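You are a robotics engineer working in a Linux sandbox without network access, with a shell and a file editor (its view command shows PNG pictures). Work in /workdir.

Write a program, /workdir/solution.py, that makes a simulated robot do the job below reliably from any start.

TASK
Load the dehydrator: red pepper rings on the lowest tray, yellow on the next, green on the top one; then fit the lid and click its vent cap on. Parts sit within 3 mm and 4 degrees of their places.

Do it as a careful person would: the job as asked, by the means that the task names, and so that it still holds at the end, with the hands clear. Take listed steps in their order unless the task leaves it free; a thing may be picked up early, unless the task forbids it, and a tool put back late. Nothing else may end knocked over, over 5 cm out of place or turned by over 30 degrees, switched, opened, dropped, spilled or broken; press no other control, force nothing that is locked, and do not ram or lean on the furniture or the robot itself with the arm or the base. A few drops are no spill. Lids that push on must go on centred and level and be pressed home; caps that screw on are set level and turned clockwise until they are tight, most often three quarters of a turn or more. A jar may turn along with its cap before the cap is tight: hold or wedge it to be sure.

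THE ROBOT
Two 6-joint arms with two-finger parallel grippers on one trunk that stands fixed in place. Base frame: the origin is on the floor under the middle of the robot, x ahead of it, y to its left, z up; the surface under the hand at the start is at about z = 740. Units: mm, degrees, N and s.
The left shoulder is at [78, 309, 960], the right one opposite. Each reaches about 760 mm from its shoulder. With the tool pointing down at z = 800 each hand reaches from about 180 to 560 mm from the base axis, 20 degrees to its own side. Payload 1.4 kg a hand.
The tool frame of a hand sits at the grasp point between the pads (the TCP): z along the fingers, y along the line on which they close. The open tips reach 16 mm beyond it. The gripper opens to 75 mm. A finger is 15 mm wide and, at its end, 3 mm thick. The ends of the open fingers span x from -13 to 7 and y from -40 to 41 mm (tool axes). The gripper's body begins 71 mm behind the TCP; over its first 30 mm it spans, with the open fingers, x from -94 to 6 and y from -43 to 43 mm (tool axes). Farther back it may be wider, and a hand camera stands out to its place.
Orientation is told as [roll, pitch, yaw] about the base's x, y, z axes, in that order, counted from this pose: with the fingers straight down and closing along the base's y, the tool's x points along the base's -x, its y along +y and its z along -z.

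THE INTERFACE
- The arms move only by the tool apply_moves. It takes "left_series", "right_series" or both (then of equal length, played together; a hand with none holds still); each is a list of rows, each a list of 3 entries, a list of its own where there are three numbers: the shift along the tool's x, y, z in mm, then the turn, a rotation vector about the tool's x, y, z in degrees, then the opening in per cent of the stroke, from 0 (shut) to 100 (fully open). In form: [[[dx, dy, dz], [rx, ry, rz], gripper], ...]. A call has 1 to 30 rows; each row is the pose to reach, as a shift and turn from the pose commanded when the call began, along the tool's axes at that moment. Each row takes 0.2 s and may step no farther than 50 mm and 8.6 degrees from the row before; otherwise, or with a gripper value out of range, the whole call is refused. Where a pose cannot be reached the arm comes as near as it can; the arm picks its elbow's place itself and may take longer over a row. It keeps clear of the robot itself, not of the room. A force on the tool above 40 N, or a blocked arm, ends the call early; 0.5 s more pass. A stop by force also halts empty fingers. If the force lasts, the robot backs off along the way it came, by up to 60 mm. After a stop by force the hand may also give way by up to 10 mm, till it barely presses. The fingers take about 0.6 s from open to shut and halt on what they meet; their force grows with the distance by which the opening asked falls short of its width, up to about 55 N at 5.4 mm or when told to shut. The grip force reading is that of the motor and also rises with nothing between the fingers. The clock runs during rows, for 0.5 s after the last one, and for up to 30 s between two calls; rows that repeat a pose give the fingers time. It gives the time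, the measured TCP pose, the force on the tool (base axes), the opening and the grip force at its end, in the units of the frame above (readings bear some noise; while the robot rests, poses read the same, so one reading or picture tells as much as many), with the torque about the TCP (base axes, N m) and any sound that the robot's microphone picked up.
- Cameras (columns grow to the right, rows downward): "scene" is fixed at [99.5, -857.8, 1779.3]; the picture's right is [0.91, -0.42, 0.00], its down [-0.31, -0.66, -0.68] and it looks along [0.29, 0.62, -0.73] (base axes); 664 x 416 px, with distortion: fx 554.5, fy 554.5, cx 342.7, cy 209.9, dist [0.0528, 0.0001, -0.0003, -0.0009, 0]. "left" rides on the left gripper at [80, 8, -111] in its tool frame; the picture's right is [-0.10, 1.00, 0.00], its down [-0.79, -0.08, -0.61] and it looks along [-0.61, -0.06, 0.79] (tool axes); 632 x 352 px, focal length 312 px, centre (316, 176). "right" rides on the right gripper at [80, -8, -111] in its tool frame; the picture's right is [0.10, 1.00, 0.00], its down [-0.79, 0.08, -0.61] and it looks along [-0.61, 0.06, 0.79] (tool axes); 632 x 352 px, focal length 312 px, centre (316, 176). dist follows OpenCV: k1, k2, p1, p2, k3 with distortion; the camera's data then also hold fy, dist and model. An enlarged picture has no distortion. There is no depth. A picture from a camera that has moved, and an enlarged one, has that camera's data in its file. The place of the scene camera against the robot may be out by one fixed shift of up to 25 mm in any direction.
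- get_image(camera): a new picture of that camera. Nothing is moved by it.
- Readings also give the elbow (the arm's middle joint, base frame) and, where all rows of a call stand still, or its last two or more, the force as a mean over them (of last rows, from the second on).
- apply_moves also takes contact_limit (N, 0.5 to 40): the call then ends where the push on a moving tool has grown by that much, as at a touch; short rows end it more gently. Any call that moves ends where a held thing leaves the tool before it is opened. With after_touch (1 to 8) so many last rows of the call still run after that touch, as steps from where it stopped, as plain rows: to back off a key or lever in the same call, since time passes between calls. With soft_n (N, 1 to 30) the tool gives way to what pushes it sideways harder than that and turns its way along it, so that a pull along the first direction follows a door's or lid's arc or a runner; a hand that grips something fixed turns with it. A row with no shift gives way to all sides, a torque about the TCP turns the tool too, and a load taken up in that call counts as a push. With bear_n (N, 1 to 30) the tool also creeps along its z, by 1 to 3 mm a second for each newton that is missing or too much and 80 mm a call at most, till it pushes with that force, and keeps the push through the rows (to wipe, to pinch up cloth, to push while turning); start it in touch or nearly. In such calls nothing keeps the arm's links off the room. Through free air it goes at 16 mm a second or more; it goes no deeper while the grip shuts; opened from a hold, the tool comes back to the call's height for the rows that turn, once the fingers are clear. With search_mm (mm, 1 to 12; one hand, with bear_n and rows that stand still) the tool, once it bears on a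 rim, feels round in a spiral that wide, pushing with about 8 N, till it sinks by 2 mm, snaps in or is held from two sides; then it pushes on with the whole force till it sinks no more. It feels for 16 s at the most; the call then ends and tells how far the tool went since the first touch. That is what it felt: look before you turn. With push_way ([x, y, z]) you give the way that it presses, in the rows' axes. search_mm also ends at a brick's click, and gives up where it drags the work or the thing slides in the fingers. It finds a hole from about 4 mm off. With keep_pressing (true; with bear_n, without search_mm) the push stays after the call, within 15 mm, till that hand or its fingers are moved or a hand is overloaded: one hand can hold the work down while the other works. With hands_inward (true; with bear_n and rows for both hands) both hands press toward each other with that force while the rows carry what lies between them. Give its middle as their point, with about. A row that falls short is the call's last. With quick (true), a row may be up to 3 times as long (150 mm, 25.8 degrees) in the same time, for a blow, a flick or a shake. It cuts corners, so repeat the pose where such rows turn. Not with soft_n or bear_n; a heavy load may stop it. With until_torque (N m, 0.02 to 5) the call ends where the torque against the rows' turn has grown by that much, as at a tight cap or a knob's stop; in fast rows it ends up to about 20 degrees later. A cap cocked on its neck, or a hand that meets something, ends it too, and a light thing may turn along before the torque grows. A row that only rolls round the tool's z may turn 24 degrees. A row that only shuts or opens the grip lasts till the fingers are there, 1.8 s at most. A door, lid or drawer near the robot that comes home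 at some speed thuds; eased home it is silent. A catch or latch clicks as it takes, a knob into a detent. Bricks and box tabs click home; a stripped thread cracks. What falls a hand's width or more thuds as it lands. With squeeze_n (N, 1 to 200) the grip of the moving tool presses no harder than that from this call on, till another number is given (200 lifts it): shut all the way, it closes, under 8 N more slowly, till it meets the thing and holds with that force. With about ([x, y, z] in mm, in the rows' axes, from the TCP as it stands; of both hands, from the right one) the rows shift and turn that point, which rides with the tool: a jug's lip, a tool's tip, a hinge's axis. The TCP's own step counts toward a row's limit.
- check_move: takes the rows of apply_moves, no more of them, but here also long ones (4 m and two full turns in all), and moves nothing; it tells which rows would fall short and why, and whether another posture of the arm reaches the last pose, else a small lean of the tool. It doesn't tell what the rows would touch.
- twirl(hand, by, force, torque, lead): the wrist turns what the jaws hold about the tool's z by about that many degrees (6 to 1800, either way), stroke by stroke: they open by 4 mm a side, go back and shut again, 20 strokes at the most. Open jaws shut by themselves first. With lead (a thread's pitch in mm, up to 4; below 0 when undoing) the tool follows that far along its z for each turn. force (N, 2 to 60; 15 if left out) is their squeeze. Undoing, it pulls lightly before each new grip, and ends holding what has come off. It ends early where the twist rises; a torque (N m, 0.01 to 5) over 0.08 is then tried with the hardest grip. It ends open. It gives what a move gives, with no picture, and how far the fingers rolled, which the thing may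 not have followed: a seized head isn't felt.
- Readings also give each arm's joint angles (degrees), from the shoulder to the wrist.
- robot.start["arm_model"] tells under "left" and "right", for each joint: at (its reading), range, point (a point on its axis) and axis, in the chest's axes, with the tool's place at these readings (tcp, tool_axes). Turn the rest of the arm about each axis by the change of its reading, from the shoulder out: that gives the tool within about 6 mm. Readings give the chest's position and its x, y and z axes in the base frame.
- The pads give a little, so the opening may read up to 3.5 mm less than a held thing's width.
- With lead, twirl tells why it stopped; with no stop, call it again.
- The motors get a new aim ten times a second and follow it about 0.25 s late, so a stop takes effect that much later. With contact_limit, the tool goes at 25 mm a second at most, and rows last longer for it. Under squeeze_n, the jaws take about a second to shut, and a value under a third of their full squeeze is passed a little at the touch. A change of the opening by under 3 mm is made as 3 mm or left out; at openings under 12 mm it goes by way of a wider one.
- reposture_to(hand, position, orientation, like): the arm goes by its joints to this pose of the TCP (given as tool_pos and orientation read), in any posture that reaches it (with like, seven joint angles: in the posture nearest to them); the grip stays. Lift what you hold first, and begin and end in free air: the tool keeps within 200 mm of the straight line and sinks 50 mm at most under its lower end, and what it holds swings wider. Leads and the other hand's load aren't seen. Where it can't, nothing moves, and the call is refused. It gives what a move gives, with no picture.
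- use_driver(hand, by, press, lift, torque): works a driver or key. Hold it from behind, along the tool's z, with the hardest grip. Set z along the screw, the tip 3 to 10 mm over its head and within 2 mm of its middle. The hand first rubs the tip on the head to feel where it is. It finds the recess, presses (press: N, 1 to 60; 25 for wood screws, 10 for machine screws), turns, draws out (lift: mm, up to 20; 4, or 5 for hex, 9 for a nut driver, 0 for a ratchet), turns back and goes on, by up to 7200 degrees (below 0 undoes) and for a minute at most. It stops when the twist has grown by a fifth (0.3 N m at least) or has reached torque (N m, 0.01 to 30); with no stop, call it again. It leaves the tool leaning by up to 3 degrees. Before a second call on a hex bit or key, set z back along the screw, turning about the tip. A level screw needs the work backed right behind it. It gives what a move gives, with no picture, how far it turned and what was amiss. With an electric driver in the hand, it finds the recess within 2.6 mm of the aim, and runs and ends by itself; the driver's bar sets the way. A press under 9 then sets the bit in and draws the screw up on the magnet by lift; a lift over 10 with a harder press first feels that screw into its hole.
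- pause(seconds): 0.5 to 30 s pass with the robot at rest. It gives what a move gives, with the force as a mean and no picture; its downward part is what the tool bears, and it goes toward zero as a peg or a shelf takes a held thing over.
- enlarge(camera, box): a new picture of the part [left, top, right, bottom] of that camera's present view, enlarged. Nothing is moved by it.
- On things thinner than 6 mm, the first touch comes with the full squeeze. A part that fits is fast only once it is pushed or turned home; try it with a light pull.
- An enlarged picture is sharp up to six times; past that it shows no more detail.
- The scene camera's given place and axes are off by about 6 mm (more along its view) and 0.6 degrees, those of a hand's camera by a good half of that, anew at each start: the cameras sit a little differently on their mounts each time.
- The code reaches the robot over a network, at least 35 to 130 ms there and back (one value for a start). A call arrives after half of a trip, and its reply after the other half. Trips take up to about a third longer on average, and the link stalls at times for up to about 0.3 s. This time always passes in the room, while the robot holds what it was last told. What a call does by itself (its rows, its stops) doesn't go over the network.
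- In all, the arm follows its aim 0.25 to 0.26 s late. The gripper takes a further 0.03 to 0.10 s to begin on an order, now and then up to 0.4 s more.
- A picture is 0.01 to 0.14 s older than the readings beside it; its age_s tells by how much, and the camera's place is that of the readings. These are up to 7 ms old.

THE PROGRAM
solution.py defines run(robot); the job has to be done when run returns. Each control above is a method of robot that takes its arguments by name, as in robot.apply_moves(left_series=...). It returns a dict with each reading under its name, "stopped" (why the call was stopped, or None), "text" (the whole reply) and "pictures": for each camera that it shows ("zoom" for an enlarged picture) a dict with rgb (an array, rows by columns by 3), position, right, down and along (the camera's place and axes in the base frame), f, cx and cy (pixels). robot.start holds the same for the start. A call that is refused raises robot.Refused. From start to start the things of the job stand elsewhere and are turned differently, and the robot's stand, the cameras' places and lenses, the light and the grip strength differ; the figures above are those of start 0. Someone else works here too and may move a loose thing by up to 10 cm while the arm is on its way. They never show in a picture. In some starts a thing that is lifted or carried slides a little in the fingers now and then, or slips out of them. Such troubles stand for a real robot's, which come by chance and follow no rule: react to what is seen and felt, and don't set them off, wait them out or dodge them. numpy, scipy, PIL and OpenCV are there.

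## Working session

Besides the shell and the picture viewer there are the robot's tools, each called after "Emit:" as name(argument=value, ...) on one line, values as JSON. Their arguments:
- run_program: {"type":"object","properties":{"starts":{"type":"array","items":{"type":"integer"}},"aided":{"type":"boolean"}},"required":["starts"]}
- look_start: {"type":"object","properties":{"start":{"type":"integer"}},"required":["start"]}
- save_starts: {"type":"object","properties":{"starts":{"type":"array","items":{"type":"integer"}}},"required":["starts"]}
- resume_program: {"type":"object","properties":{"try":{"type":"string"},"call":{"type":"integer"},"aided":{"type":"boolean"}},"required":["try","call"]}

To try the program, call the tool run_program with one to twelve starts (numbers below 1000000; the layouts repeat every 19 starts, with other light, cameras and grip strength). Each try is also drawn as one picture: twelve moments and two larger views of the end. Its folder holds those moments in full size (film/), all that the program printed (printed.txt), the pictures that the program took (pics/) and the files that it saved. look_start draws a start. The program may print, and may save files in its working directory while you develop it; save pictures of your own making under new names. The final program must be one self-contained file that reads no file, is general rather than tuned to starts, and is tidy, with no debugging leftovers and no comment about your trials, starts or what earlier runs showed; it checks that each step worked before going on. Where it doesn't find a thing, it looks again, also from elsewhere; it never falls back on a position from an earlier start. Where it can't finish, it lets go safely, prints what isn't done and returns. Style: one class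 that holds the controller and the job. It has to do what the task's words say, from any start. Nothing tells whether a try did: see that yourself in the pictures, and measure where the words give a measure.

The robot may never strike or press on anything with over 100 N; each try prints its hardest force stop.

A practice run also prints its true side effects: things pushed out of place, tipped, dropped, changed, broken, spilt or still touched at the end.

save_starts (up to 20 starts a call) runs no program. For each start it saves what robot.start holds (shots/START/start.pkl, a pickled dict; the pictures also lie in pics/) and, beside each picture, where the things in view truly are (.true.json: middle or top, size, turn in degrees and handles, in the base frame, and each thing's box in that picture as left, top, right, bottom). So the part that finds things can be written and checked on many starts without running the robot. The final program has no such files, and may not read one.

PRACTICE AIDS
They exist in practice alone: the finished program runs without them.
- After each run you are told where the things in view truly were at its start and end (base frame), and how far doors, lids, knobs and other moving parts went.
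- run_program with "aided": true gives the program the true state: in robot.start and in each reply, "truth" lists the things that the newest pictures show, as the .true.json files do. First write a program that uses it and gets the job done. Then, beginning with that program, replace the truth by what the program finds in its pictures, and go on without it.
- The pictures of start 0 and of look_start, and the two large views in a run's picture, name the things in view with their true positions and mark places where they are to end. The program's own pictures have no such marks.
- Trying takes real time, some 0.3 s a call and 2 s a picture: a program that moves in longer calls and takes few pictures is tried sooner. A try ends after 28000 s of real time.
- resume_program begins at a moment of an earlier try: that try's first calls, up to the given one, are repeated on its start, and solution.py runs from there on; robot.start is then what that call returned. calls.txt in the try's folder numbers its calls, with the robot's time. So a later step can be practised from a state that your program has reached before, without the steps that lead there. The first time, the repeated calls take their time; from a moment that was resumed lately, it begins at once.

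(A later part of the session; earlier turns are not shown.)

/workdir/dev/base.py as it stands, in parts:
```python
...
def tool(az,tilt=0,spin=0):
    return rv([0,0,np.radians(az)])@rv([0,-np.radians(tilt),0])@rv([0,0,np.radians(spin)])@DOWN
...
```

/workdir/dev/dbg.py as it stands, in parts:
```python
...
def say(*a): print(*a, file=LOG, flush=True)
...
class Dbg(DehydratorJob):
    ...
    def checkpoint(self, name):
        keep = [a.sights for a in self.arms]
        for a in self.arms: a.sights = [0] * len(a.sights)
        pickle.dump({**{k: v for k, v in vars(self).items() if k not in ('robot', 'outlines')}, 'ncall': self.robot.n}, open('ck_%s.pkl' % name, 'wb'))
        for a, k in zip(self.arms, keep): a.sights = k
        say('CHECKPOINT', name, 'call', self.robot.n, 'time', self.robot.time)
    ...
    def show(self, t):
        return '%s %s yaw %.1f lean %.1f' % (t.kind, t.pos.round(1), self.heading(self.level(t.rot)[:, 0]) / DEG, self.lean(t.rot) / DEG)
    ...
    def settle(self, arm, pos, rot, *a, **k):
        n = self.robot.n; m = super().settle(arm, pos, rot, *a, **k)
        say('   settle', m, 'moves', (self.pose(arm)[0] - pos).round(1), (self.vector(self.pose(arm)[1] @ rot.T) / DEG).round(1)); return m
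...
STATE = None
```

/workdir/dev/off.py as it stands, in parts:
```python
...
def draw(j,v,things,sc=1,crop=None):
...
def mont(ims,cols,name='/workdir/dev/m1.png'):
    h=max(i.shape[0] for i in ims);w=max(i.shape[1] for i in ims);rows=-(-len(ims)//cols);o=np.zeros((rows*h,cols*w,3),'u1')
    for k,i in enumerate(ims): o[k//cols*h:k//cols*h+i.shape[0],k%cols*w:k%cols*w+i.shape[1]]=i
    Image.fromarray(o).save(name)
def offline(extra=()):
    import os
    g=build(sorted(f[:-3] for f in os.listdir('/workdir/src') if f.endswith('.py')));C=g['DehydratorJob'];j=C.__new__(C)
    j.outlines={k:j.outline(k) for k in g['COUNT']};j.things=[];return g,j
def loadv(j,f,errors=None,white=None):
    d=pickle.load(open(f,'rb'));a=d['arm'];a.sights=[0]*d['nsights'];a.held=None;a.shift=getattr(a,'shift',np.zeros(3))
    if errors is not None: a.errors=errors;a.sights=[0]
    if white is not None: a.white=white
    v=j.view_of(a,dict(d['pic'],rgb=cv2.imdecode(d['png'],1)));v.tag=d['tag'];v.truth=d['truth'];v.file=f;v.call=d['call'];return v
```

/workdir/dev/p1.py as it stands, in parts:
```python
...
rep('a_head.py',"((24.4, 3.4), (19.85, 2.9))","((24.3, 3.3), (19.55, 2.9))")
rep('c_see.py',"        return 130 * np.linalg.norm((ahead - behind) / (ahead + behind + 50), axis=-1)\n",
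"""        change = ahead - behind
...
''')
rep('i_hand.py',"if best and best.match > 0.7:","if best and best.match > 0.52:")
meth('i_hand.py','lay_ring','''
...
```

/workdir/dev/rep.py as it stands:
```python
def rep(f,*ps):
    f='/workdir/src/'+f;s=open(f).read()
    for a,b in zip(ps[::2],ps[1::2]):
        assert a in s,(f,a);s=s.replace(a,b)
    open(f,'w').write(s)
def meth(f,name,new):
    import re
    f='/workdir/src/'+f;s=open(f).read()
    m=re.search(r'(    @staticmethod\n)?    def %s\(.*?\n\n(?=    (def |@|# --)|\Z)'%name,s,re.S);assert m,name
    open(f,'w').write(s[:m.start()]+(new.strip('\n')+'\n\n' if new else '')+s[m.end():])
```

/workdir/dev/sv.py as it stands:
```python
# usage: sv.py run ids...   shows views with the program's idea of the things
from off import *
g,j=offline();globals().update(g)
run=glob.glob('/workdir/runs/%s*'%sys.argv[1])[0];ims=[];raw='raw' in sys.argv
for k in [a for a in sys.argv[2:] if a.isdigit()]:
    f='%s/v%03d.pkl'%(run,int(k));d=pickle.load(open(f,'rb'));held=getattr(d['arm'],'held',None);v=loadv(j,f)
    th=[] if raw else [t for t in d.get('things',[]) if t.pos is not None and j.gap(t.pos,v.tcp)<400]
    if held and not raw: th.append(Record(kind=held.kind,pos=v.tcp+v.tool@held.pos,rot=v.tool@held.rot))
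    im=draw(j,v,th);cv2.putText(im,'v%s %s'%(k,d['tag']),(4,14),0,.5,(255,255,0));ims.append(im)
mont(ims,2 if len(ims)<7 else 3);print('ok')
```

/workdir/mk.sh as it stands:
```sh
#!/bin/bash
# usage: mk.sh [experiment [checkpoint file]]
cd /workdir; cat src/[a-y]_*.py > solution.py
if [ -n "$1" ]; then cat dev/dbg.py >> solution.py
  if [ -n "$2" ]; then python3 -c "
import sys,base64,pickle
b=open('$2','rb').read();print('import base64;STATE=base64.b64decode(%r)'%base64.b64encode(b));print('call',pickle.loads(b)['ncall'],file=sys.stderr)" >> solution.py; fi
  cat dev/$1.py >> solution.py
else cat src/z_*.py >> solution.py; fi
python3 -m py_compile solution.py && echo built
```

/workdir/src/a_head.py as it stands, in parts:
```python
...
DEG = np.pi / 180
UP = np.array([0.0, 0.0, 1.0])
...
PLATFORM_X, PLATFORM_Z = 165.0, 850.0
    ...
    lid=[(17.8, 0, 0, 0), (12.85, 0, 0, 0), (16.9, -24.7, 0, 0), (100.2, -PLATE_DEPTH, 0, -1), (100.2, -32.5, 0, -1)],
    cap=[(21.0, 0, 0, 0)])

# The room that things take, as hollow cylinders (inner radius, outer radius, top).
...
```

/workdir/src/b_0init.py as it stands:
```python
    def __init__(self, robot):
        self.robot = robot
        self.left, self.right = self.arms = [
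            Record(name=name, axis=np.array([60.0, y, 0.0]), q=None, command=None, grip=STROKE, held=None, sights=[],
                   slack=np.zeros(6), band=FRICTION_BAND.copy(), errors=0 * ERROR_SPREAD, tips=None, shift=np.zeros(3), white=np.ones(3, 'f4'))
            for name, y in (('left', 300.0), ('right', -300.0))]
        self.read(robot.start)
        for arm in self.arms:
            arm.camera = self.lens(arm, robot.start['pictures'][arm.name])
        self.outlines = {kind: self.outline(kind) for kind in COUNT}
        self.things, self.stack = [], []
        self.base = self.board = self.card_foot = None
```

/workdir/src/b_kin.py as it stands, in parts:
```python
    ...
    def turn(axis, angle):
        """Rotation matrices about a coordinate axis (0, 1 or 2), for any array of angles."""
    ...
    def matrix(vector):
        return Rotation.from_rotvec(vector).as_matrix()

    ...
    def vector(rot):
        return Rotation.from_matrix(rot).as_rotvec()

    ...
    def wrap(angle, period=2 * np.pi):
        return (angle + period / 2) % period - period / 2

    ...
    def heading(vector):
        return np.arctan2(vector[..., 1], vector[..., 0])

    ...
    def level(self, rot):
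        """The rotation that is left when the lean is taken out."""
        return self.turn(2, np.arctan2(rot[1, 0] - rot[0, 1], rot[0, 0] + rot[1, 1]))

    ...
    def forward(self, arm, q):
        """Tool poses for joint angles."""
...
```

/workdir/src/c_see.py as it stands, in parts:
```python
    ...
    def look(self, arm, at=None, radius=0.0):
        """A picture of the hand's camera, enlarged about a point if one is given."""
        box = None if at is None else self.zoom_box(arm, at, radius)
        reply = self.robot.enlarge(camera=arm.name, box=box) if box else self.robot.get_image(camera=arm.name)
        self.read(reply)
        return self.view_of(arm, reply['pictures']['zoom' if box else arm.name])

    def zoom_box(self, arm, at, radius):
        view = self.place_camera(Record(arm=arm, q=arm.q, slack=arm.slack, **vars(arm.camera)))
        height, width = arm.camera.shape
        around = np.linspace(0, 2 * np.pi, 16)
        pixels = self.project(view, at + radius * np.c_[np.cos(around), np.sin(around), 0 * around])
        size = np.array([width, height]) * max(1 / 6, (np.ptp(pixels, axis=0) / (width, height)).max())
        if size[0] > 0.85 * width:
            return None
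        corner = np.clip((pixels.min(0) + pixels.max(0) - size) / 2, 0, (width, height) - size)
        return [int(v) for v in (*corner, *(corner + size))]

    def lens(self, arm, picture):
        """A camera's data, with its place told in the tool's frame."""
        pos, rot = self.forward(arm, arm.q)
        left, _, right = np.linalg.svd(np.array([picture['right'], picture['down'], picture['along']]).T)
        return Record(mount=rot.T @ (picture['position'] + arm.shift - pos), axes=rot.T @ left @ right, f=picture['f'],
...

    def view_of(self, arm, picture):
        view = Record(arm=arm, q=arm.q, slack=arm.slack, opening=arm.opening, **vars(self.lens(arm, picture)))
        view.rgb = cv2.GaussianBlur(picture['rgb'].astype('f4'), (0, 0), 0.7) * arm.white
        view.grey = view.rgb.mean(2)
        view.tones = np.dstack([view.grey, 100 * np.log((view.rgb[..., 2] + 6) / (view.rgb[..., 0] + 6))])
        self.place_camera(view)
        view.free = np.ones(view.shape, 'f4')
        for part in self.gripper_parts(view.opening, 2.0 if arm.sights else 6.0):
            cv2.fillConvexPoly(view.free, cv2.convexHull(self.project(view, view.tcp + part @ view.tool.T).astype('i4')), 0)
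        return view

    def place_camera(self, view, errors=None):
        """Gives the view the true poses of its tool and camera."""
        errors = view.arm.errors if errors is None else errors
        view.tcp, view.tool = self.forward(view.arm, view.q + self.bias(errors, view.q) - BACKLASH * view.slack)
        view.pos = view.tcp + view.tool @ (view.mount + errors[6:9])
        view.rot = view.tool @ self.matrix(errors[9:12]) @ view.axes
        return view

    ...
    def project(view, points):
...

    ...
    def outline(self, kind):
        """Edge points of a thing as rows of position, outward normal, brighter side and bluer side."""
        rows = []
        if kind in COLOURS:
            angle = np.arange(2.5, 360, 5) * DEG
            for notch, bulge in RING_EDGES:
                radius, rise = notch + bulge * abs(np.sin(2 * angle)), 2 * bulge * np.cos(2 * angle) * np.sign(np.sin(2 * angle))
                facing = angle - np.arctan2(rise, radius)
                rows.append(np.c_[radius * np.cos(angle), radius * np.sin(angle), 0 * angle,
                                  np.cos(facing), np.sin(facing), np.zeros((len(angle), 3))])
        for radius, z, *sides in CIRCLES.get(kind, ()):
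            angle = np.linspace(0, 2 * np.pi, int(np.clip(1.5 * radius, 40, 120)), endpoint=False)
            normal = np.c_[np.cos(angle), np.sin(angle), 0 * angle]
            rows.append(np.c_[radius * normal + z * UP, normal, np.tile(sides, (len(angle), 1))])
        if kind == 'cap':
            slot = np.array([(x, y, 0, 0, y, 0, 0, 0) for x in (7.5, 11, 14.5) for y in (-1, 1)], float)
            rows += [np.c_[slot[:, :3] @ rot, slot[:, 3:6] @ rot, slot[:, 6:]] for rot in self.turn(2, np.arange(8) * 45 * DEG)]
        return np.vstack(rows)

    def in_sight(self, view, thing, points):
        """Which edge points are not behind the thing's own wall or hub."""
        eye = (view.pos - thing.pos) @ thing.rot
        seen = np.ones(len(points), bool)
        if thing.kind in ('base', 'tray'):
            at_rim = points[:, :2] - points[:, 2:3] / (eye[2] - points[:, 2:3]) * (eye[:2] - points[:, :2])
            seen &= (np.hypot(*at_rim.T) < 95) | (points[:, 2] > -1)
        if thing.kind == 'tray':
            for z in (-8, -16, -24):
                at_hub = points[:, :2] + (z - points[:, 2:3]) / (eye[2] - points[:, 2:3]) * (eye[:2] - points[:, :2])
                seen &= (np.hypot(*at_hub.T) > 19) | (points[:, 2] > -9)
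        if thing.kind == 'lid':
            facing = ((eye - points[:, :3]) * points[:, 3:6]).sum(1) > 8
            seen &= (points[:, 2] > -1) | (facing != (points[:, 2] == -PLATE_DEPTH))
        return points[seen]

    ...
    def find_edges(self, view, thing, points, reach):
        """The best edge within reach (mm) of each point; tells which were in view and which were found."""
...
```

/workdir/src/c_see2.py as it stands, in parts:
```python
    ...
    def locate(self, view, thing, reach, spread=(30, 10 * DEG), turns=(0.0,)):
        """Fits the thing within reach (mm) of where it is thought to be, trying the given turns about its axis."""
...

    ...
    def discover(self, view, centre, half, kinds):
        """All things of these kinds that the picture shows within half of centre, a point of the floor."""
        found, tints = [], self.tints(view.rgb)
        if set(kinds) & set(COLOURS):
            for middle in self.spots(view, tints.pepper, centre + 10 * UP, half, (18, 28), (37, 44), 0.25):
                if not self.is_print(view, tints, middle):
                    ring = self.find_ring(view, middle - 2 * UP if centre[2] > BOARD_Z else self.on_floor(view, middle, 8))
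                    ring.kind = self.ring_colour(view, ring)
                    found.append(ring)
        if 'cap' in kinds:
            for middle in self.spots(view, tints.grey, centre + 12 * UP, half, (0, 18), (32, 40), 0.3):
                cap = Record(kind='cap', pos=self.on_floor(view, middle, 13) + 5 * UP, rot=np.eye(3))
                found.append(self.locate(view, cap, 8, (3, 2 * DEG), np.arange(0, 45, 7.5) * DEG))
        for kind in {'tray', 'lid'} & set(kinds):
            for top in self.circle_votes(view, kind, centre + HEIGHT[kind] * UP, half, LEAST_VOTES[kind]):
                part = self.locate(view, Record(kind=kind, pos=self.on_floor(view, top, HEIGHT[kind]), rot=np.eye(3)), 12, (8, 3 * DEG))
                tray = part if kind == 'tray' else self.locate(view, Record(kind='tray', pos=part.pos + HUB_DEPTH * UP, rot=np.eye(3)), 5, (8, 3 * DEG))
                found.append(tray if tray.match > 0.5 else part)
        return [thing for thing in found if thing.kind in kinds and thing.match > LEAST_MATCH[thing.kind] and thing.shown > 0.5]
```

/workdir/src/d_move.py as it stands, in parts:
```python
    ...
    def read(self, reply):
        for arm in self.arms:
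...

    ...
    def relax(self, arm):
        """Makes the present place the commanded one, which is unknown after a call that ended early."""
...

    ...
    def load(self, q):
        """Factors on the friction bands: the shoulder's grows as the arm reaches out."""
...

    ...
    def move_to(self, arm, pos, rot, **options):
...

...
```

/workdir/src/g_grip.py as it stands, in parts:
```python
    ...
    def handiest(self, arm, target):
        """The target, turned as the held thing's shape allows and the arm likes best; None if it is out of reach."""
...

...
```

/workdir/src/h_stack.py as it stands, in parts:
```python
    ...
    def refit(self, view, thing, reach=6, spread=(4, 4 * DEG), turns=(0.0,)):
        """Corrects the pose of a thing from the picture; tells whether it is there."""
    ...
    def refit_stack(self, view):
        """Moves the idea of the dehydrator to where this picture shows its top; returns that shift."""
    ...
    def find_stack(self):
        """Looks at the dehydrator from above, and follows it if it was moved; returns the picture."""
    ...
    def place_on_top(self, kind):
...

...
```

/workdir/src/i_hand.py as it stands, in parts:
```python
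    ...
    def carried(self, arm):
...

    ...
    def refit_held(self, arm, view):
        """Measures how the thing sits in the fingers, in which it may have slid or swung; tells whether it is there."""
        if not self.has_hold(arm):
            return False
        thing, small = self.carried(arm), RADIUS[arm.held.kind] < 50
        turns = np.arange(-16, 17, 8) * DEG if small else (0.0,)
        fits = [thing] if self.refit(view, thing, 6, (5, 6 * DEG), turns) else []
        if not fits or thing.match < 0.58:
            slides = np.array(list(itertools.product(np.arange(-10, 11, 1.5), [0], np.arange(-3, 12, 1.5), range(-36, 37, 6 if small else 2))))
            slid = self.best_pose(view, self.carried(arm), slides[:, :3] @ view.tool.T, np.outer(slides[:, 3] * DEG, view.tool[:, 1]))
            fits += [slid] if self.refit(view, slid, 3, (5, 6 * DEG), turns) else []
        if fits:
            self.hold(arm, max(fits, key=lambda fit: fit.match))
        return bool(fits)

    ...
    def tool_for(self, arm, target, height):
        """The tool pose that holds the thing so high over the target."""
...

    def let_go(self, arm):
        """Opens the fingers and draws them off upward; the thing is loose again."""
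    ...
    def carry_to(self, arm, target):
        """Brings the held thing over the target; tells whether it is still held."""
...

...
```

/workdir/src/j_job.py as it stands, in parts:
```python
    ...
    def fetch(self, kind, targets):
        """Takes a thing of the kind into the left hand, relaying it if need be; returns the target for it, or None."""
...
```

View /workdir/dev/m1.png

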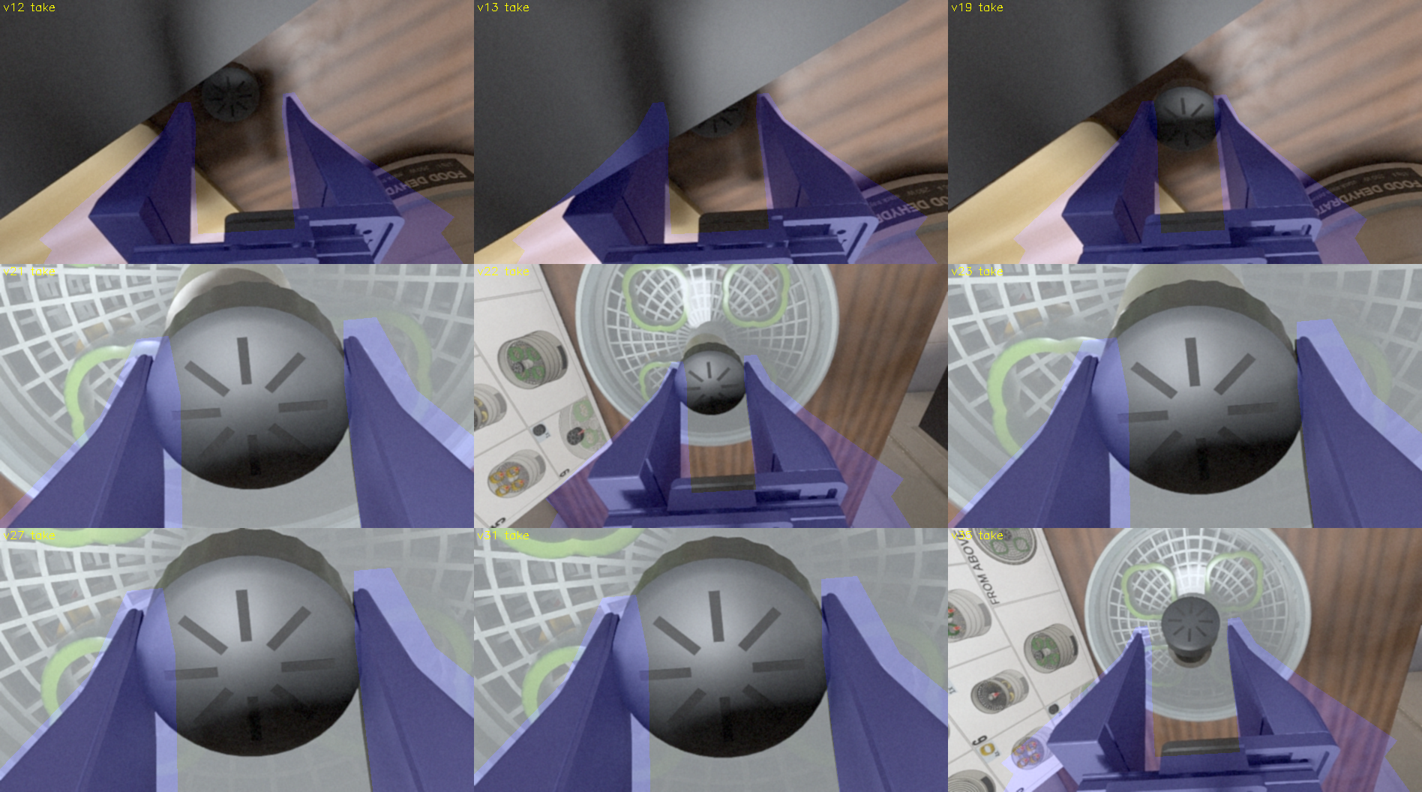

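```bash
cd /workdir/dev && cat > q34.py <<'E'
from off import *
g,j=offline();globals().update(g)
from scipy.optimize import least_squares
def model(x):
    re,ze,w,r0,r1,rb,zs=x
    a=np.linspace(0,2*np.pi,48,endpoint=False);n=np.c_[np.cos(a),np.sin(a),0*a];Z=np.zeros((48,2))
    rows=[np.c_[re*n+ze*UP,n,Z],np.c_[rb*n-18*UP,n,Z]]
    slot=np.array([(r,y*w,zs,0,y,0,1,0) for r in (7.5,10,12.5,14.5) for y in (-1,1)]+[(r0,0,zs,-1,0,0,1,0),(r1,0,zs,1,0,0,1,0)],float)
    rows+=[np.c_[slot[:,:3]@R,slot[:,3:6]@R,slot[:,6:]] for R in j.turn(2,np.arange(8)*45*DEG)]
    return np.vstack(rows)
x0=np.array([21.3,0,1,5.5,16,21.5,0.]);M=model(x0);j.outlines['cap']=M[48*0:]
def vis(v,t,M):
    eye=(v.pos-t.pos)@t.rot;return (M[:,2]>-9)|(((eye-M[:,:3])*M[:,3:6]).sum(1)>8)
j.in_sight=lambda v,t,M:M[vis(v,t,M)]
data=[];ims=[]
for k in (21,23,25,27,29,31,19,17,12):
    f='/workdir/runs/023_start4/v%03d.pkl'%k;d=pickle.load(open(f,'rb'));h=d['arm'].held;v=loadv(j,f)
    if k==21:h0=h
    t=Record(kind='cap',pos=v.tcp+v.tool@h0.pos,rot=v.tool@h0.rot) if h else [t for t in d['things'] if t.kind=='cap'][0]
    r=j.locate(v,t,4,(5,6*DEG),np.arange(-20,21,4)*DEG);m=vis(v,r,M);found,across,seen,good=j.find_edges(v,r,M[m],1.0)
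    print(k,((r.pos-v.tcp)@v.tool).round(1),(j.vector(v.tool.T@r.rot@(h0.rot.T))/DEG).round(1),round(r.match,2))
    data.append((v,r,np.flatnonzero(m)[good],found[good],across[good]));ims.append(draw(j,v,[r]))
def res(x):
    M=model(np.r_[x[:5],21.5,0]);o=[]
    for i,(v,r,idx,found,across) in enumerate(data[:6]):
        p=x[5+6*i:11+6*i];o.append(((j.project(v,r.pos+p[:3]+M[idx,:3]@(j.matrix(p[3:])@r.rot).T)-found)*across).sum(1))
    return np.concatenate(o)
s=least_squares(res,np.r_[x0[:5],np.zeros(36)],loss='cauchy',f_scale=.6,x_scale=np.r_[np.ones(5),np.tile([1,1,1,.03,.03,.03],6)]);print(s.x[:5],s.x[5:].reshape(6,6),np.median(abs(s.fun)))
mont(ims[:4],2)
E
python3 q34.py
```

```text
21 [-3.6 -2.5  4.5] [ 0.1  1.5 -4.8] 0.58
23 [-2.9 -2.9  4.2] [ 0.4  1.4 -4.3] 0.5
25 [-0.6 -2.3  0.4] [ 0.9 -2.7 -4.6] 0.54
27 [-0.6 -2.6  0.1] [ 0.7 -2.8 -4.6] 0.53
29 [-0.1 -2.2 -0. ] [ 0.7 -4.1 -4.7] 0.53
31 [-3.  -2.5  4.9] [ 0.3 -1.6 -4.7] 0.58
19 [1.3 0.2 1.3] [ 0.8 -2.8 -4.8] 0.57
17 [-4.9 -4.7 41.9] [ 2.9  0.7 -5.6] 0.62
12 [-4.8 -5.6 43.1] [ 1.9 -1.1 -5.8] 0.67
[21.58 -2.28  1.07  5.98 16.18] [[-0.15 -0.97  2.27  0.04 -0.01 -0.  ]
 [-0.18 -1.1   2.23  0.04  0.    0.01]
 [ 0.2   0.92 -1.68 -0.03  0.01  0.  ]
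 [ 0.22  1.06 -2.05 -0.04  0.01  0.  ]
 [ 0.33  1.45 -2.73 -0.05  0.01 -0.  ]
 [-0.21 -0.92  1.91  0.05 -0.01  0.  ]] 0.22964604154425905
```

View /workdir/dev/m1.png

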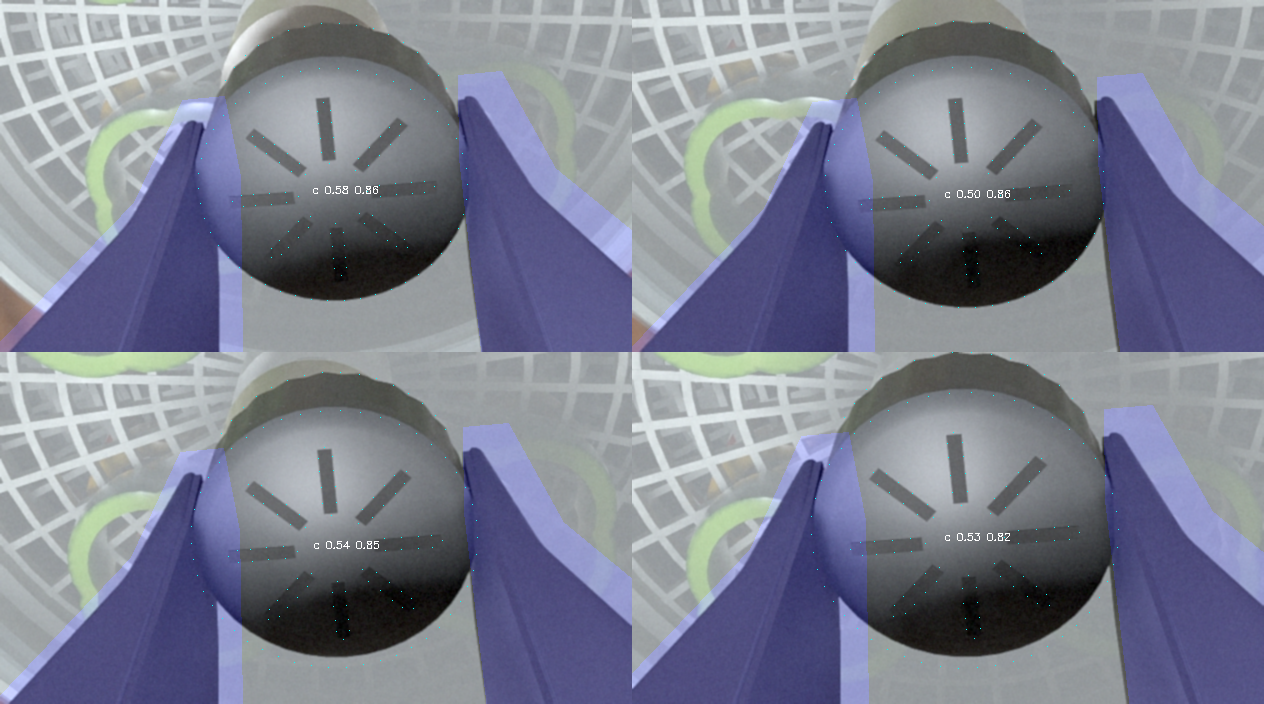

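```bash
cd /workdir/dev && cat > q35.py <<'E'
from off import *
g,j=offline();globals().update(g)
ims=[]
for k in (17,19,20,22,26,35):
    f='/workdir/runs/023_start4/v%03d.pkl'%k;v=loadv(j,f)
    print(k,v.mount,(j.vector(v.axes)/DEG),v.f,v.centre,(v.q/DEG).round(1),v.opening)
    im=draw(j,v,[],2)[160:480,420:840];ims.append(im)
mont(ims,3)
E
python3 q35.py
```

```text
17 [  80.52    9.36 -110.32] [-28.42 -31.24  91.86] 311.7 [315.5 175.5] [ -33.8   13.7  123.9 -130.1   -0.     7. ] 63.4
19 [  80.35    9.63 -110.04] [-28.37 -31.26  91.77] 311.7 [315.5 175.5] [ -33.4   15.4  121.9 -128.    -1.2    7.7] 42.1
20 [  78.69    7.24 -110.4 ] [-28.55 -31.39  91.76] 311.7 [315.5 175.5] [  5.   30.8  59.5 -85.8  -8.8  81. ] 42.1
22 [  78.97    6.71 -110.3 ] [-28.57 -31.36  91.74] 311.7 [315.5 175.5] [  3.6  26.9  68.1 -93.4  -6.1  88.8] 42.1
26 [  78.64    7.4  -110.24] [-28.54 -31.44  91.79] 311.7 [315.5 175.5] [  3.8  27.9  66.7 -92.5  -8.4  84.5] 42.1
35 [  78.61    7.1  -110.34] [-28.53 -31.39  91.78] 311.7 [315.5 175.5] [  3.1  24.   69.6 -95.9 -11.8  84.5] 54.0
```

View /workdir/dev/m1.png

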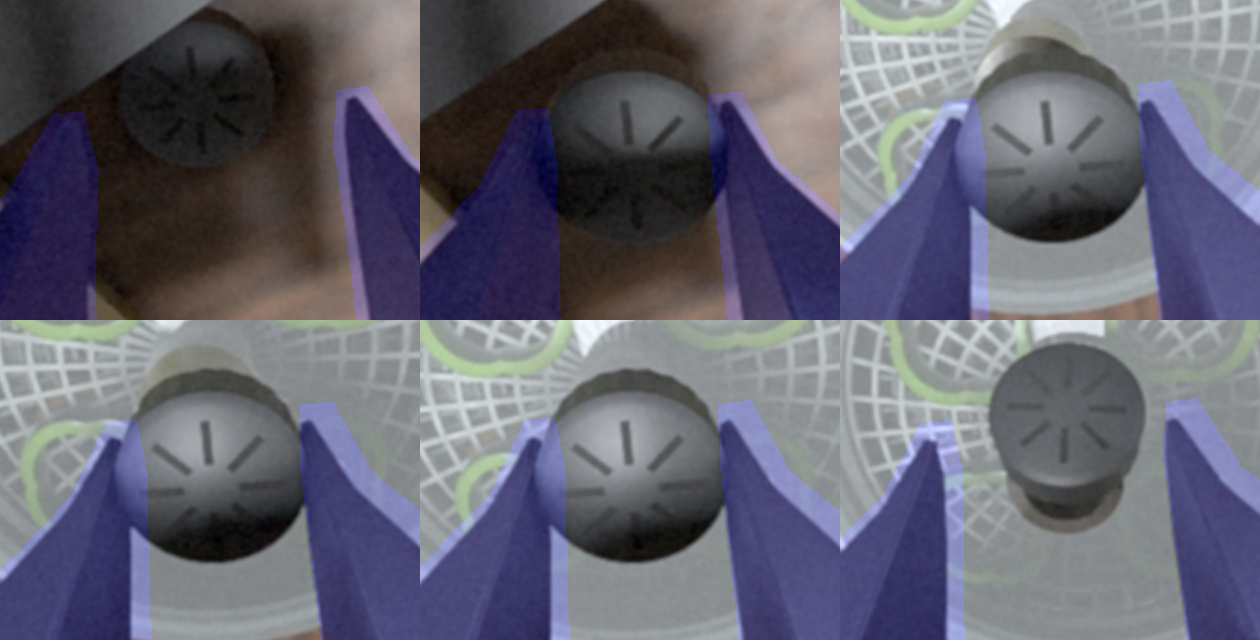

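```bash
cd /workdir/dev && cat > q36.py <<'E'
from off import *
g,j=offline();globals().update(g)
for run in ('019_start4','023_start4','013_start0','013_start6','013_start8'):
  for name in ('left','right'):
    M,R,A,Z=[],[],[],[]
    for f in sorted(glob.glob('/workdir/runs/%s/v*.pkl'%run)):
        d=pickle.load(open(f,'rb'));a=d['arm']
        if a.name!=name: continue
        L=j.lens(a,dict(d['pic'],rgb=np.zeros((2,2))));M.append(L.mount);R.append(j.forward(a,a.q)[1]);A.append(j.vector(L.axes@a.camera.axes.T));Z.append(L.f>400)
    if len(M)<8: continue
    X=np.vstack([np.c_[np.eye(3),r.T] for r in R]);out=[]
    for Y in (np.array(M),np.array(A)/DEG):
        x=np.linalg.lstsq(X,Y.ravel(),rcond=None)[0];res=(Y.ravel()-X@x).reshape(-1,3);out+=[x[:3],x[3:],'sd',Y.std(0),'->',res.std(0),'|']
    print(run,name,len(M),sum(Z),*out)
E
python3 q36.py
```

```text
019_start4 left 332 131 [  80.45    7.88 -110.77] [ 0.67  1.43 -0.73] sd [0.8  0.4  0.26] -> [0.16 0.17 0.18] | [ 0.07 -0.07 -0.03] [ 0.09  0.03 -0.03] sd [0.04 0.06 0.04] -> [0.03 0.04 0.03] |
023_start4 left 36 11 [  80.43    7.84 -111.12] [ 0.71  1.47 -1.08] sd [0.97 1.09 0.19] -> [0.13 0.17 0.17] | [ 0.07 -0.07 -0.06] [ 0.08  0.04 -0.05] sd [0.04 0.08 0.03] -> [0.03 0.03 0.03] |
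013_start0 left 26 0 [  80.46    7.78 -111.19] [-0.48 -1.63 -1.32] sd [0.88 0.61 0.55] -> [0.45 0.19 0.56] | [ 0.06 -0.03  0.11] [0.03 0.07 0.16] sd [0.06 0.1  0.03] -> [0.05 0.09 0.03] |
013_start0 right 22 0 [  80.44   -7.86 -110.83] [ 0.74 -0.51 -0.64] sd [0.38 0.2  0.22] -> [0.13 0.18 0.19] | [ 0.02 -0.06  0.13] [0.01 0.03 0.12] sd [0.04 0.03 0.03] -> [0.03 0.03 0.03] |
013_start6 left 25 0 [  80.39    7.8  -111.11] [-1.76  0.3  -1.14] sd [0.57 0.71 0.37] -> [0.18 0.17 0.17] | [ 0.03 -0.02 -0.01] [ 0.03 -0.03  0.03] sd [0.03 0.03 0.02] -> [0.03 0.03 0.03] |
013_start6 right 19 0 [  80.34   -7.74 -110.93] [-0.28 -0.86 -0.75] sd [0.31 0.37 0.32] -> [0.15 0.19 0.17] | [-0.03  0.07  0.01] [ 0.06 -0.02  0.03] sd [0.03 0.04 0.03] -> [0.03 0.04 0.03] |
013_start8 left 19 0 [  80.46    8.08 -110.79] [ 0.15  1.39 -0.63] sd [0.52 0.31 0.27] -> [0.16 0.17 0.1 ] | [0.1  0.06 0.06] [ 0.07 -0.06  0.08] sd [0.05 0.04 0.03] -> [0.03 0.03 0.02] |
013_start8 right 15 0 [  80.54   -7.9  -110.83] [-0.53  0.39 -0.46] sd [0.36 0.24 0.22] -> [0.28 0.24 0.25] | [0.01 0.09 0.07] [ 0.05 -0.04  0.03] sd [0.04 0.04 0.03] -> [0.03 0.04 0.02] |
```

```bash
cd /workdir/dev && python3 - <<'E'
from rep import *
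meth('c_see.py','lens','''
    def camera_of(self, arm, picture):
        """A camera's data, with its place told in the tool's frame."""
        pos, rot = self.forward(arm, arm.q)
        left, _, right = np.linalg.svd(np.array([picture['right'], picture['down'], picture['along']]).T)
        return Record(mount=rot.T @ (picture['position'] - pos), axes=rot.T @ left @ right, **self.lens(picture))

    @staticmethod
    def lens(picture):
        return dict(f=picture['f'], centre=np.array([picture['cx'], picture['cy']]) - 0.5, shape=picture['rgb'].shape[:2])
''')
rep('b_0init.py',"self.lens(arm, robot","self.camera_of(arm, robot")
rep('c_see.py',"opening=arm.opening, **vars(self.lens(arm, picture)))","opening=arm.opening, **self.lens(picture))",
"Record(arm=arm, q=arm.q, slack=arm.slack, **vars(arm.camera))","Record(arm=arm, q=arm.q, slack=arm.slack, f=arm.camera.f, centre=arm.camera.centre)",
"(view.mount + errors[6:9])","(view.arm.camera.mount + errors[6:9])","@ view.axes","@ view.arm.camera.axes",
"""        view.free = np.ones(view.shape, 'f4')
""","""        rays = (np.dstack([*np.meshgrid(*map(np.arange, view.shape[::-1])), np.full(view.shape, view.f)]) - (*view.centre, 0)) @ view.rot.T
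        view.free = np.float32(view.pos[0] + rays[..., 0] * (PLATFORM_Z - view.pos[2]) / np.minimum(rays[..., 2], -1) > PLATFORM_X)
""")
E
grep -n "\.mount\|\.axes" ../src/*.py | cut -c1-150; python3 sv.py 023 12 13 17 19 raw
```

```text
../src/c_see.py:47:        view.pos = view.tcp + view.tool @ (view.arm.camera.mount + errors[6:9])
../src/c_see.py:48:        view.rot = view.tool @ self.matrix(errors[9:12]) @ view.arm.camera.axes
../src/e_0plan.py:74:        sight = arm.camera.axes @ (0, -0.233, 0.972)
../src/e_0plan.py:75:        pos = target - np.einsum('nij,nj->ni', rot, arm.camera.mount + np.outer(distance + farther, sight))
ok
```

View /workdir/dev/m1.png

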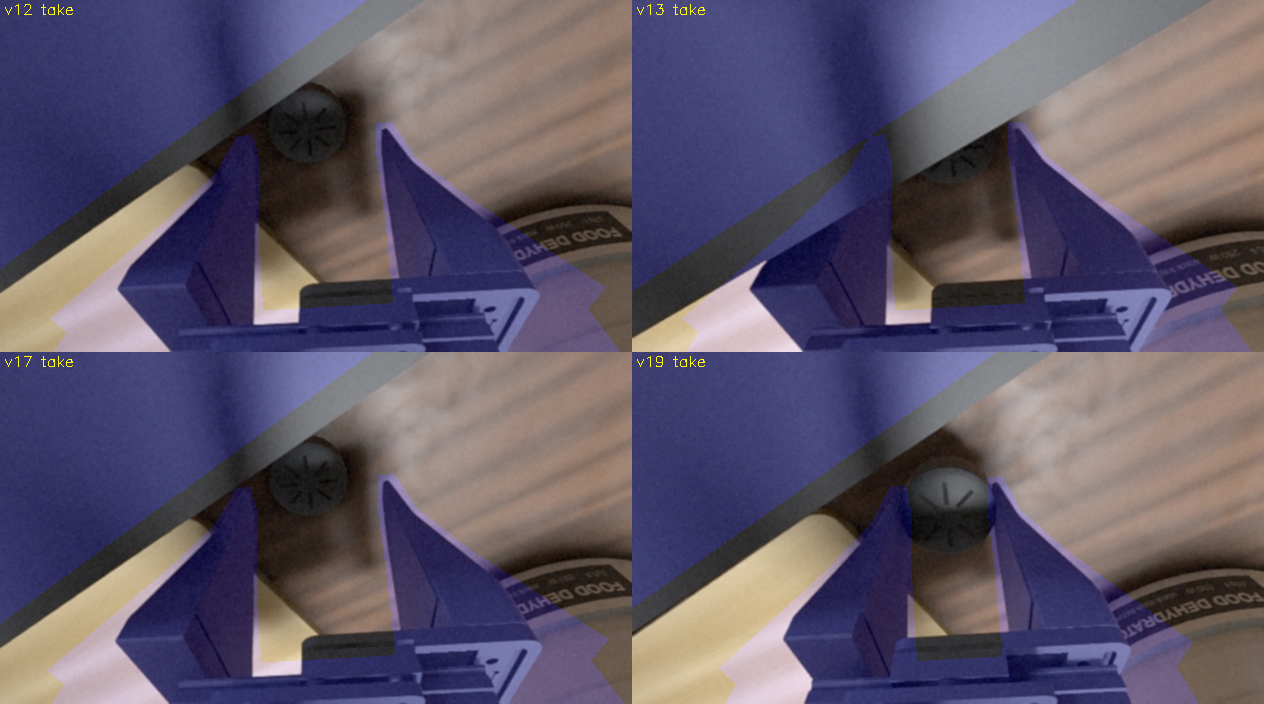

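```bash
cd /workdir/dev && cat > q37.py <<'E'
from off import *
g,j=offline();globals().update(g)
L=[]
for k,pts in ((12,((422,0),(0,287))),(13,((578,0),(0,330))),(17,((405,0),(0,275))),(19,((400,0),(0,270)))):
    v=loadv(j,'/workdir/runs/023_start4/v%03d.pkl'%k)
    for p in pts:
        r=v.rot@np.r_[np.array(p)-v.centre,v.f];s=r[0]/r[2];L.append((s,v.pos[0]-s*v.pos[2]));print(k,v.pos,'x at z=850,830,810',[round(v.pos[0]+s*(z-v.pos[2]),1) for z in (850,830,810)])
L=np.array(L);print(np.linalg.lstsq(np.c_[np.ones(len(L)),-L[:,0]],L[:,1],rcond=None)[0])
E
python3 q37.py; grep -n "PLATFORM" ../src/*.py | cut -c1-170; grep -l -i "platform" *.py
```

```text
12 [157.02 230.16 917.52] x at z=850,830,810 [np.float64(170.8), np.float64(174.9), np.float64(179.0)]
12 [157.02 230.16 917.52] x at z=850,830,810 [np.float64(169.6), np.float64(173.3), np.float64(177.1)]
13 [154.71 224.32 893.69] x at z=850,830,810 [np.float64(173.9), np.float64(182.7), np.float64(191.5)]
13 [154.71 224.32 893.69] x at z=850,830,810 [np.float64(172.8), np.float64(181.0), np.float64(189.3)]
17 [156.68 229.55 916.08] x at z=850,830,810 [np.float64(168.4), np.float64(171.9), np.float64(175.5)]
17 [156.68 229.55 916.08] x at z=850,830,810 [np.float64(165.9), np.float64(168.7), np.float64(171.5)]
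19 [159.97 225.49 919.25] x at z=850,830,810 [np.float64(168.8), np.float64(171.3), np.float64(173.8)]
19 [159.97 225.49 919.25] x at z=850,830,810 [np.float64(168.6), np.float64(171.1), np.float64(173.6)]
[165.73 868.19]
../src/a_head.py:28:PLATFORM_X, PLATFORM_Z = 165.0, 850.0
../src/c_see.py:38:        view.free = np.float32(view.pos[0] + rays[..., 0] * (PLATFORM_Z - view.pos[2]) / np.minimum(rays[..., 2], -1) > PLATFORM_X)
../src/e_0plan.py:23:        least = np.minimum(points[..., 2] - TABLE_Z, np.maximum(points[..., 0] - PLATFORM_X, points[..., 2] - PLATFORM_Z))
```

```bash
cd /workdir/dev && sed -i 's/PLATFORM_X, PLATFORM_Z = 165.0, 850.0/PLATFORM_X, PLATFORM_Z = 166.0, 869.0/' ../src/a_head.py && cat > q38.py <<'E'
from off import *
g,j=offline();globals().update(g)
ims=[]
for f in ('020_start4/v007','023_start4/v009','023_start4/v013','013_start0/v021','013_start6/v024','013_start8/v027'):
    v=loadv(j,'/workdir/runs/%s.pkl'%f);v.rgb=v.rgb*1.5;ims.append(draw(j,v,[]))
mont(ims,2)
E
python3 q38.py
```

```text
(no output)
```

View /workdir/dev/m1.png

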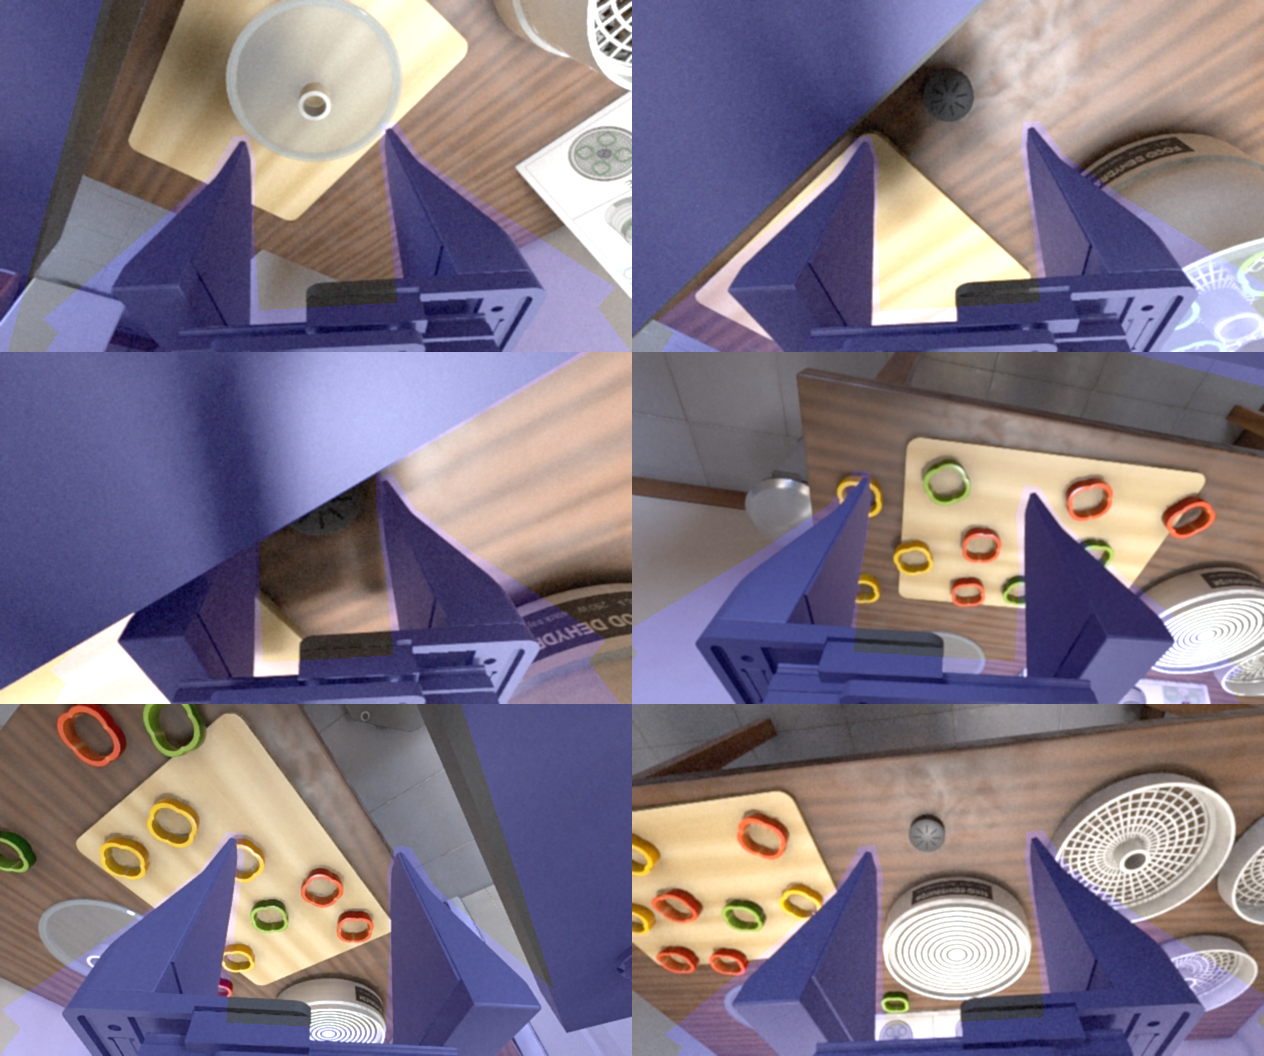

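```bash
cd /workdir/dev && cat > q34.py <<'E'
from off import *
g,j=offline();globals().update(g)
from scipy.optimize import least_squares
def model(x):
    re,ze,w,r0,r1,zb,rb=x
    a=np.linspace(0,2*np.pi,48,endpoint=False);n=np.c_[np.cos(a),np.sin(a),0*a];Z=np.zeros((48,2))
    rows=[np.c_[re*n+ze*UP,n,Z],np.c_[rb*n+zb*UP,n,Z]]
    slot=np.array([(r,y*w,0,0,y,0,1,0) for r in (7.5,10,12.5,14.5) for y in (-1,1)]+[(r0,0,0,-1,0,0,1,0),(r1,0,0,1,0,0,1,0)],float)
    rows+=[np.c_[slot[:,:3]@R,slot[:,3:6]@R,slot[:,6:]] for R in j.turn(2,np.arange(8)*45*DEG)]
    return np.vstack(rows)
x0=np.array([21.4,-2.5,1.05,6,16.1,-18,21.4])
def vis(v,t,M):
    eye=(v.pos-t.pos)@t.rot;return (M[:,2]>-9)|(((eye-M[:,:3])*M[:,3:6]).sum(1)>8)
j.in_sight=lambda v,t,M:M[vis(v,t,M)]
V={}
for k in (21,23,25,27,19,20,22,17,12,5,2,9,14):
    f='/workdir/runs/023_start4/v%03d.pkl'%k;d=pickle.load(open(f,'rb'));h=d['arm'].held;v=loadv(j,f)
    if k==21:h0=Record(pos=np.array([-1.,0,1]),rot=h.rot)
    t=Record(kind='cap',pos=v.tcp+v.tool@h0.pos,rot=v.tool@h0.rot) if h else [t for t in d['things'] if t.kind=='cap'][0]
    V[k]=(v,t,bool(h))
for it in range(3):
    M=model(x0);j.outlines['cap']=M;data=[];ims=[]
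    for k,(v,t,h) in V.items():
        if not h: t.rot=j.level(t.rot)
        r=j.locate(v,t,5,(5,6*DEG if h else .3*DEG),np.arange(-20,21,4)*DEG);m=vis(v,r,M);found,across,seen,good=j.find_edges(v,r,M[m],.8)
        if it==2:print(k,r.pos.round(1),((r.pos-v.tcp)@v.tool).round(1),(r.rot[:2,2]/DEG).round(1),round(j.wrap(j.heading(r.rot[:,0]),45*DEG)/DEG,1),round(r.match,2))
        data.append((v,r,np.flatnonzero(m)[good],found[good],across[good],h,k));ims.append(draw(j,v,[r]))
    def res(x):
        M=model(np.r_[x[:6],21.4]);o=[]
        for i,(v,r,idx,found,across,h,k) in enumerate(data):
            p=x[6+6*i:12+6*i];rot=j.matrix(p[3:])@r.rot;o.append(((j.project(v,r.pos+p[:3]+M[idx,:3]@rot.T)-found)*across).sum(1))
            if not h or k==19:o.append(np.repeat(rot[:2,2]/DEG*.1,30))
        return np.concatenate(o)
    s=least_squares(res,np.r_[x0[:6],np.zeros(6*len(data))],loss='cauchy',f_scale=.5,x_scale=np.r_[np.ones(6),np.tile([1,1,1,.03,.03,.03],len(data))],max_nfev=30);print(s.x[:6],np.median(abs(s.fun)));x0[:6]=s.x[:6]
mont([ims[i] for i in (0,3,4,7)],2)
E
python3 q34.py
```

```text
[ 21.55  -2.32   1.07   5.96  16.13 -18.29] 0.1453249536865865
[ 21.54  -2.31   1.07   5.96  16.11 -18.19] 0.1433350756810316
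21 [450.9 264.7 956.5] [-0.4 -0.2  2.2] [1.7 2.2] -6.2 0.86
23 [451.1 263.5 941.3] [-0.3 -0.2  2.1] [-0.  -0.7] 0.2 0.85
25 [451.  263.  933.5] [-0.3 -0.2  2.1] [ 0.1 -0.3] -6.6 0.86
27 [450.7 257.  936. ] [-0.3 -0.2  2.1] [-0.4  0.7] -4.9 0.87
19 [212.6 189.1 798.5] [-0.2 -0.1  2. ] [0.3 0. ] 17.5 0.79
20 [451.  265.2 955.3] [-1.  -0.2  3.3] [1.6 2.2] -6.2 0.86
22 [451.1 263.9 940.4] [-0.8 -0.2  3. ] [-0.5 -0.5] 0.2 0.84
17 [212.  187.1 758.1] [-5.5 -4.7 41.1] [-0.   0.1] 17.5 0.78
12 [212.2 187.4 758. ] [-5.6 -5.4 42.6] [-0.1  0.1] 17.5 0.83
5 [276.4 244.6 758.2] [-2.5  1.1 43.3] [0.  0.2] 17.9 0.88
2 [276.7 246.9 757.8] [-19.1  -1.6 106.7] [0.1 0. ] 18.7 0.91
9 [212.4 189.2 756.5] [-31.1  -2.1 141.6] [0.  0.1] 17.3 0.88
14 [213.2 188.3 756.2] [-35.7  -0.4 144.4] [0.  0.1] 17.5 0.84
[ 21.53  -2.31   1.07   5.96  16.11 -18.15] 0.1485621463677826
```

```bash
cd /workdir && python3 - <<'E'
import sys;sys.path.insert(0,'dev')
from rep import *
rep('a_head.py',"    cap=[(21.0, 0, 0, 0)])\n","""    cap=[(21.5, -2.3, 0, 0), (21.4, -18.1, 0, 0)])
# The edges of one of the eight dark slots on the cap, as points and normals in plan view.
SLOT = [(x, 1.07 * y, 0, y) for x in (7.5, 10, 12.5, 14.5) for y in (-1, 1)] + [(6, 0, -1, 0), (16.1, 0, 1, 0)]
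""")
rep('c_see.py',"slot = np.array([(x, y, 0, 0, y, 0, 0, 0) for x in (7.5, 11, 14.5) for y in (-1, 1)], float)","slot = np.array([(x, y, 0, *normal, 0, 1, 0) for x, y, *normal in SLOT], float)",
"if thing.kind == 'lid':","if thing.kind in ('lid', 'cap'):","(points[:, 2] > -1) | (facing","(points[:, 2] > -9) | (facing")
rep('c_see2.py',"(3, 2 * DEG), np.arange(0, 45, 7.5) * DEG))","(3, 2 * DEG), np.arange(0, 45, 5) * DEG))")
rep('i_hand.py',"np.arange(-16, 17, 8) * DEG if small","np.arange(-15, 16, 5) * DEG if small")
E
cat > dev/x10.py <<'E'
class X(Dbg):
    def st(s,name):
        a=s.left;r=s.robot.last
        say(name,s.robot.n,'F',r.get('left_wrist_force'),'T',r.get('left_ft_torque'),'tool',s.pose(a)[0].round(1),'open',a.opening,r.get('text','').split('\n')[0][:300], [l for l in r.get('text','').split('\n') if 'sound' in l])
    def main(s):
        a=s.left
        s.find_stack()
        target=s.handiest(a,s.fetch('cap',[s.place_on_top('cap')]))
        s.carry_to(a,target)
        for h in (26,19,19,19):
            sh=s.refit_stack(s.look(a));target.pos=target.pos+sh
            s.refit_held(a,s.look(a,s.carried(a).pos,30))
            pose=s.tool_for(a,target,h)
            if s.pose(a)[0][2]>pose[0][2]+5: s.move_to(a,*pose)
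            elif not s.settle(a,*pose,(1.5,1.5,.4,40,40,30),a.held.pos,3): break
        s.checkpoint('caphover');say('target',s.show(target))
        for h in (12,8,4,0):
            s.move_to(a,*s.tool_for(a,target,h),learning=0);s.st('down%d'%h)
            s.refit_held(a,s.look(a,s.carried(a).pos,30))
        for n in (8,16,24,30):
            r=s.robot.apply_moves(left_series=[[[0,0,0],[0,0,0],0]]*10,bear_n=n,push_way=(-UP@s.pose(a)[1]).tolist());s.read(r);s.st('bear%d'%n)
            if n==8: say(r['text'])
            s.refit_held(a,s.look(a,s.carried(a).pos,30))
        s.relax(a);c=s.let_go(a);s.refit(s.look(a),c);s.find_stack()
def run(robot): X(robot,STATE).main()
E
./mk.sh x10 runs/021_start4/ck_lid.pkl
```

```text
builtcall 922
```

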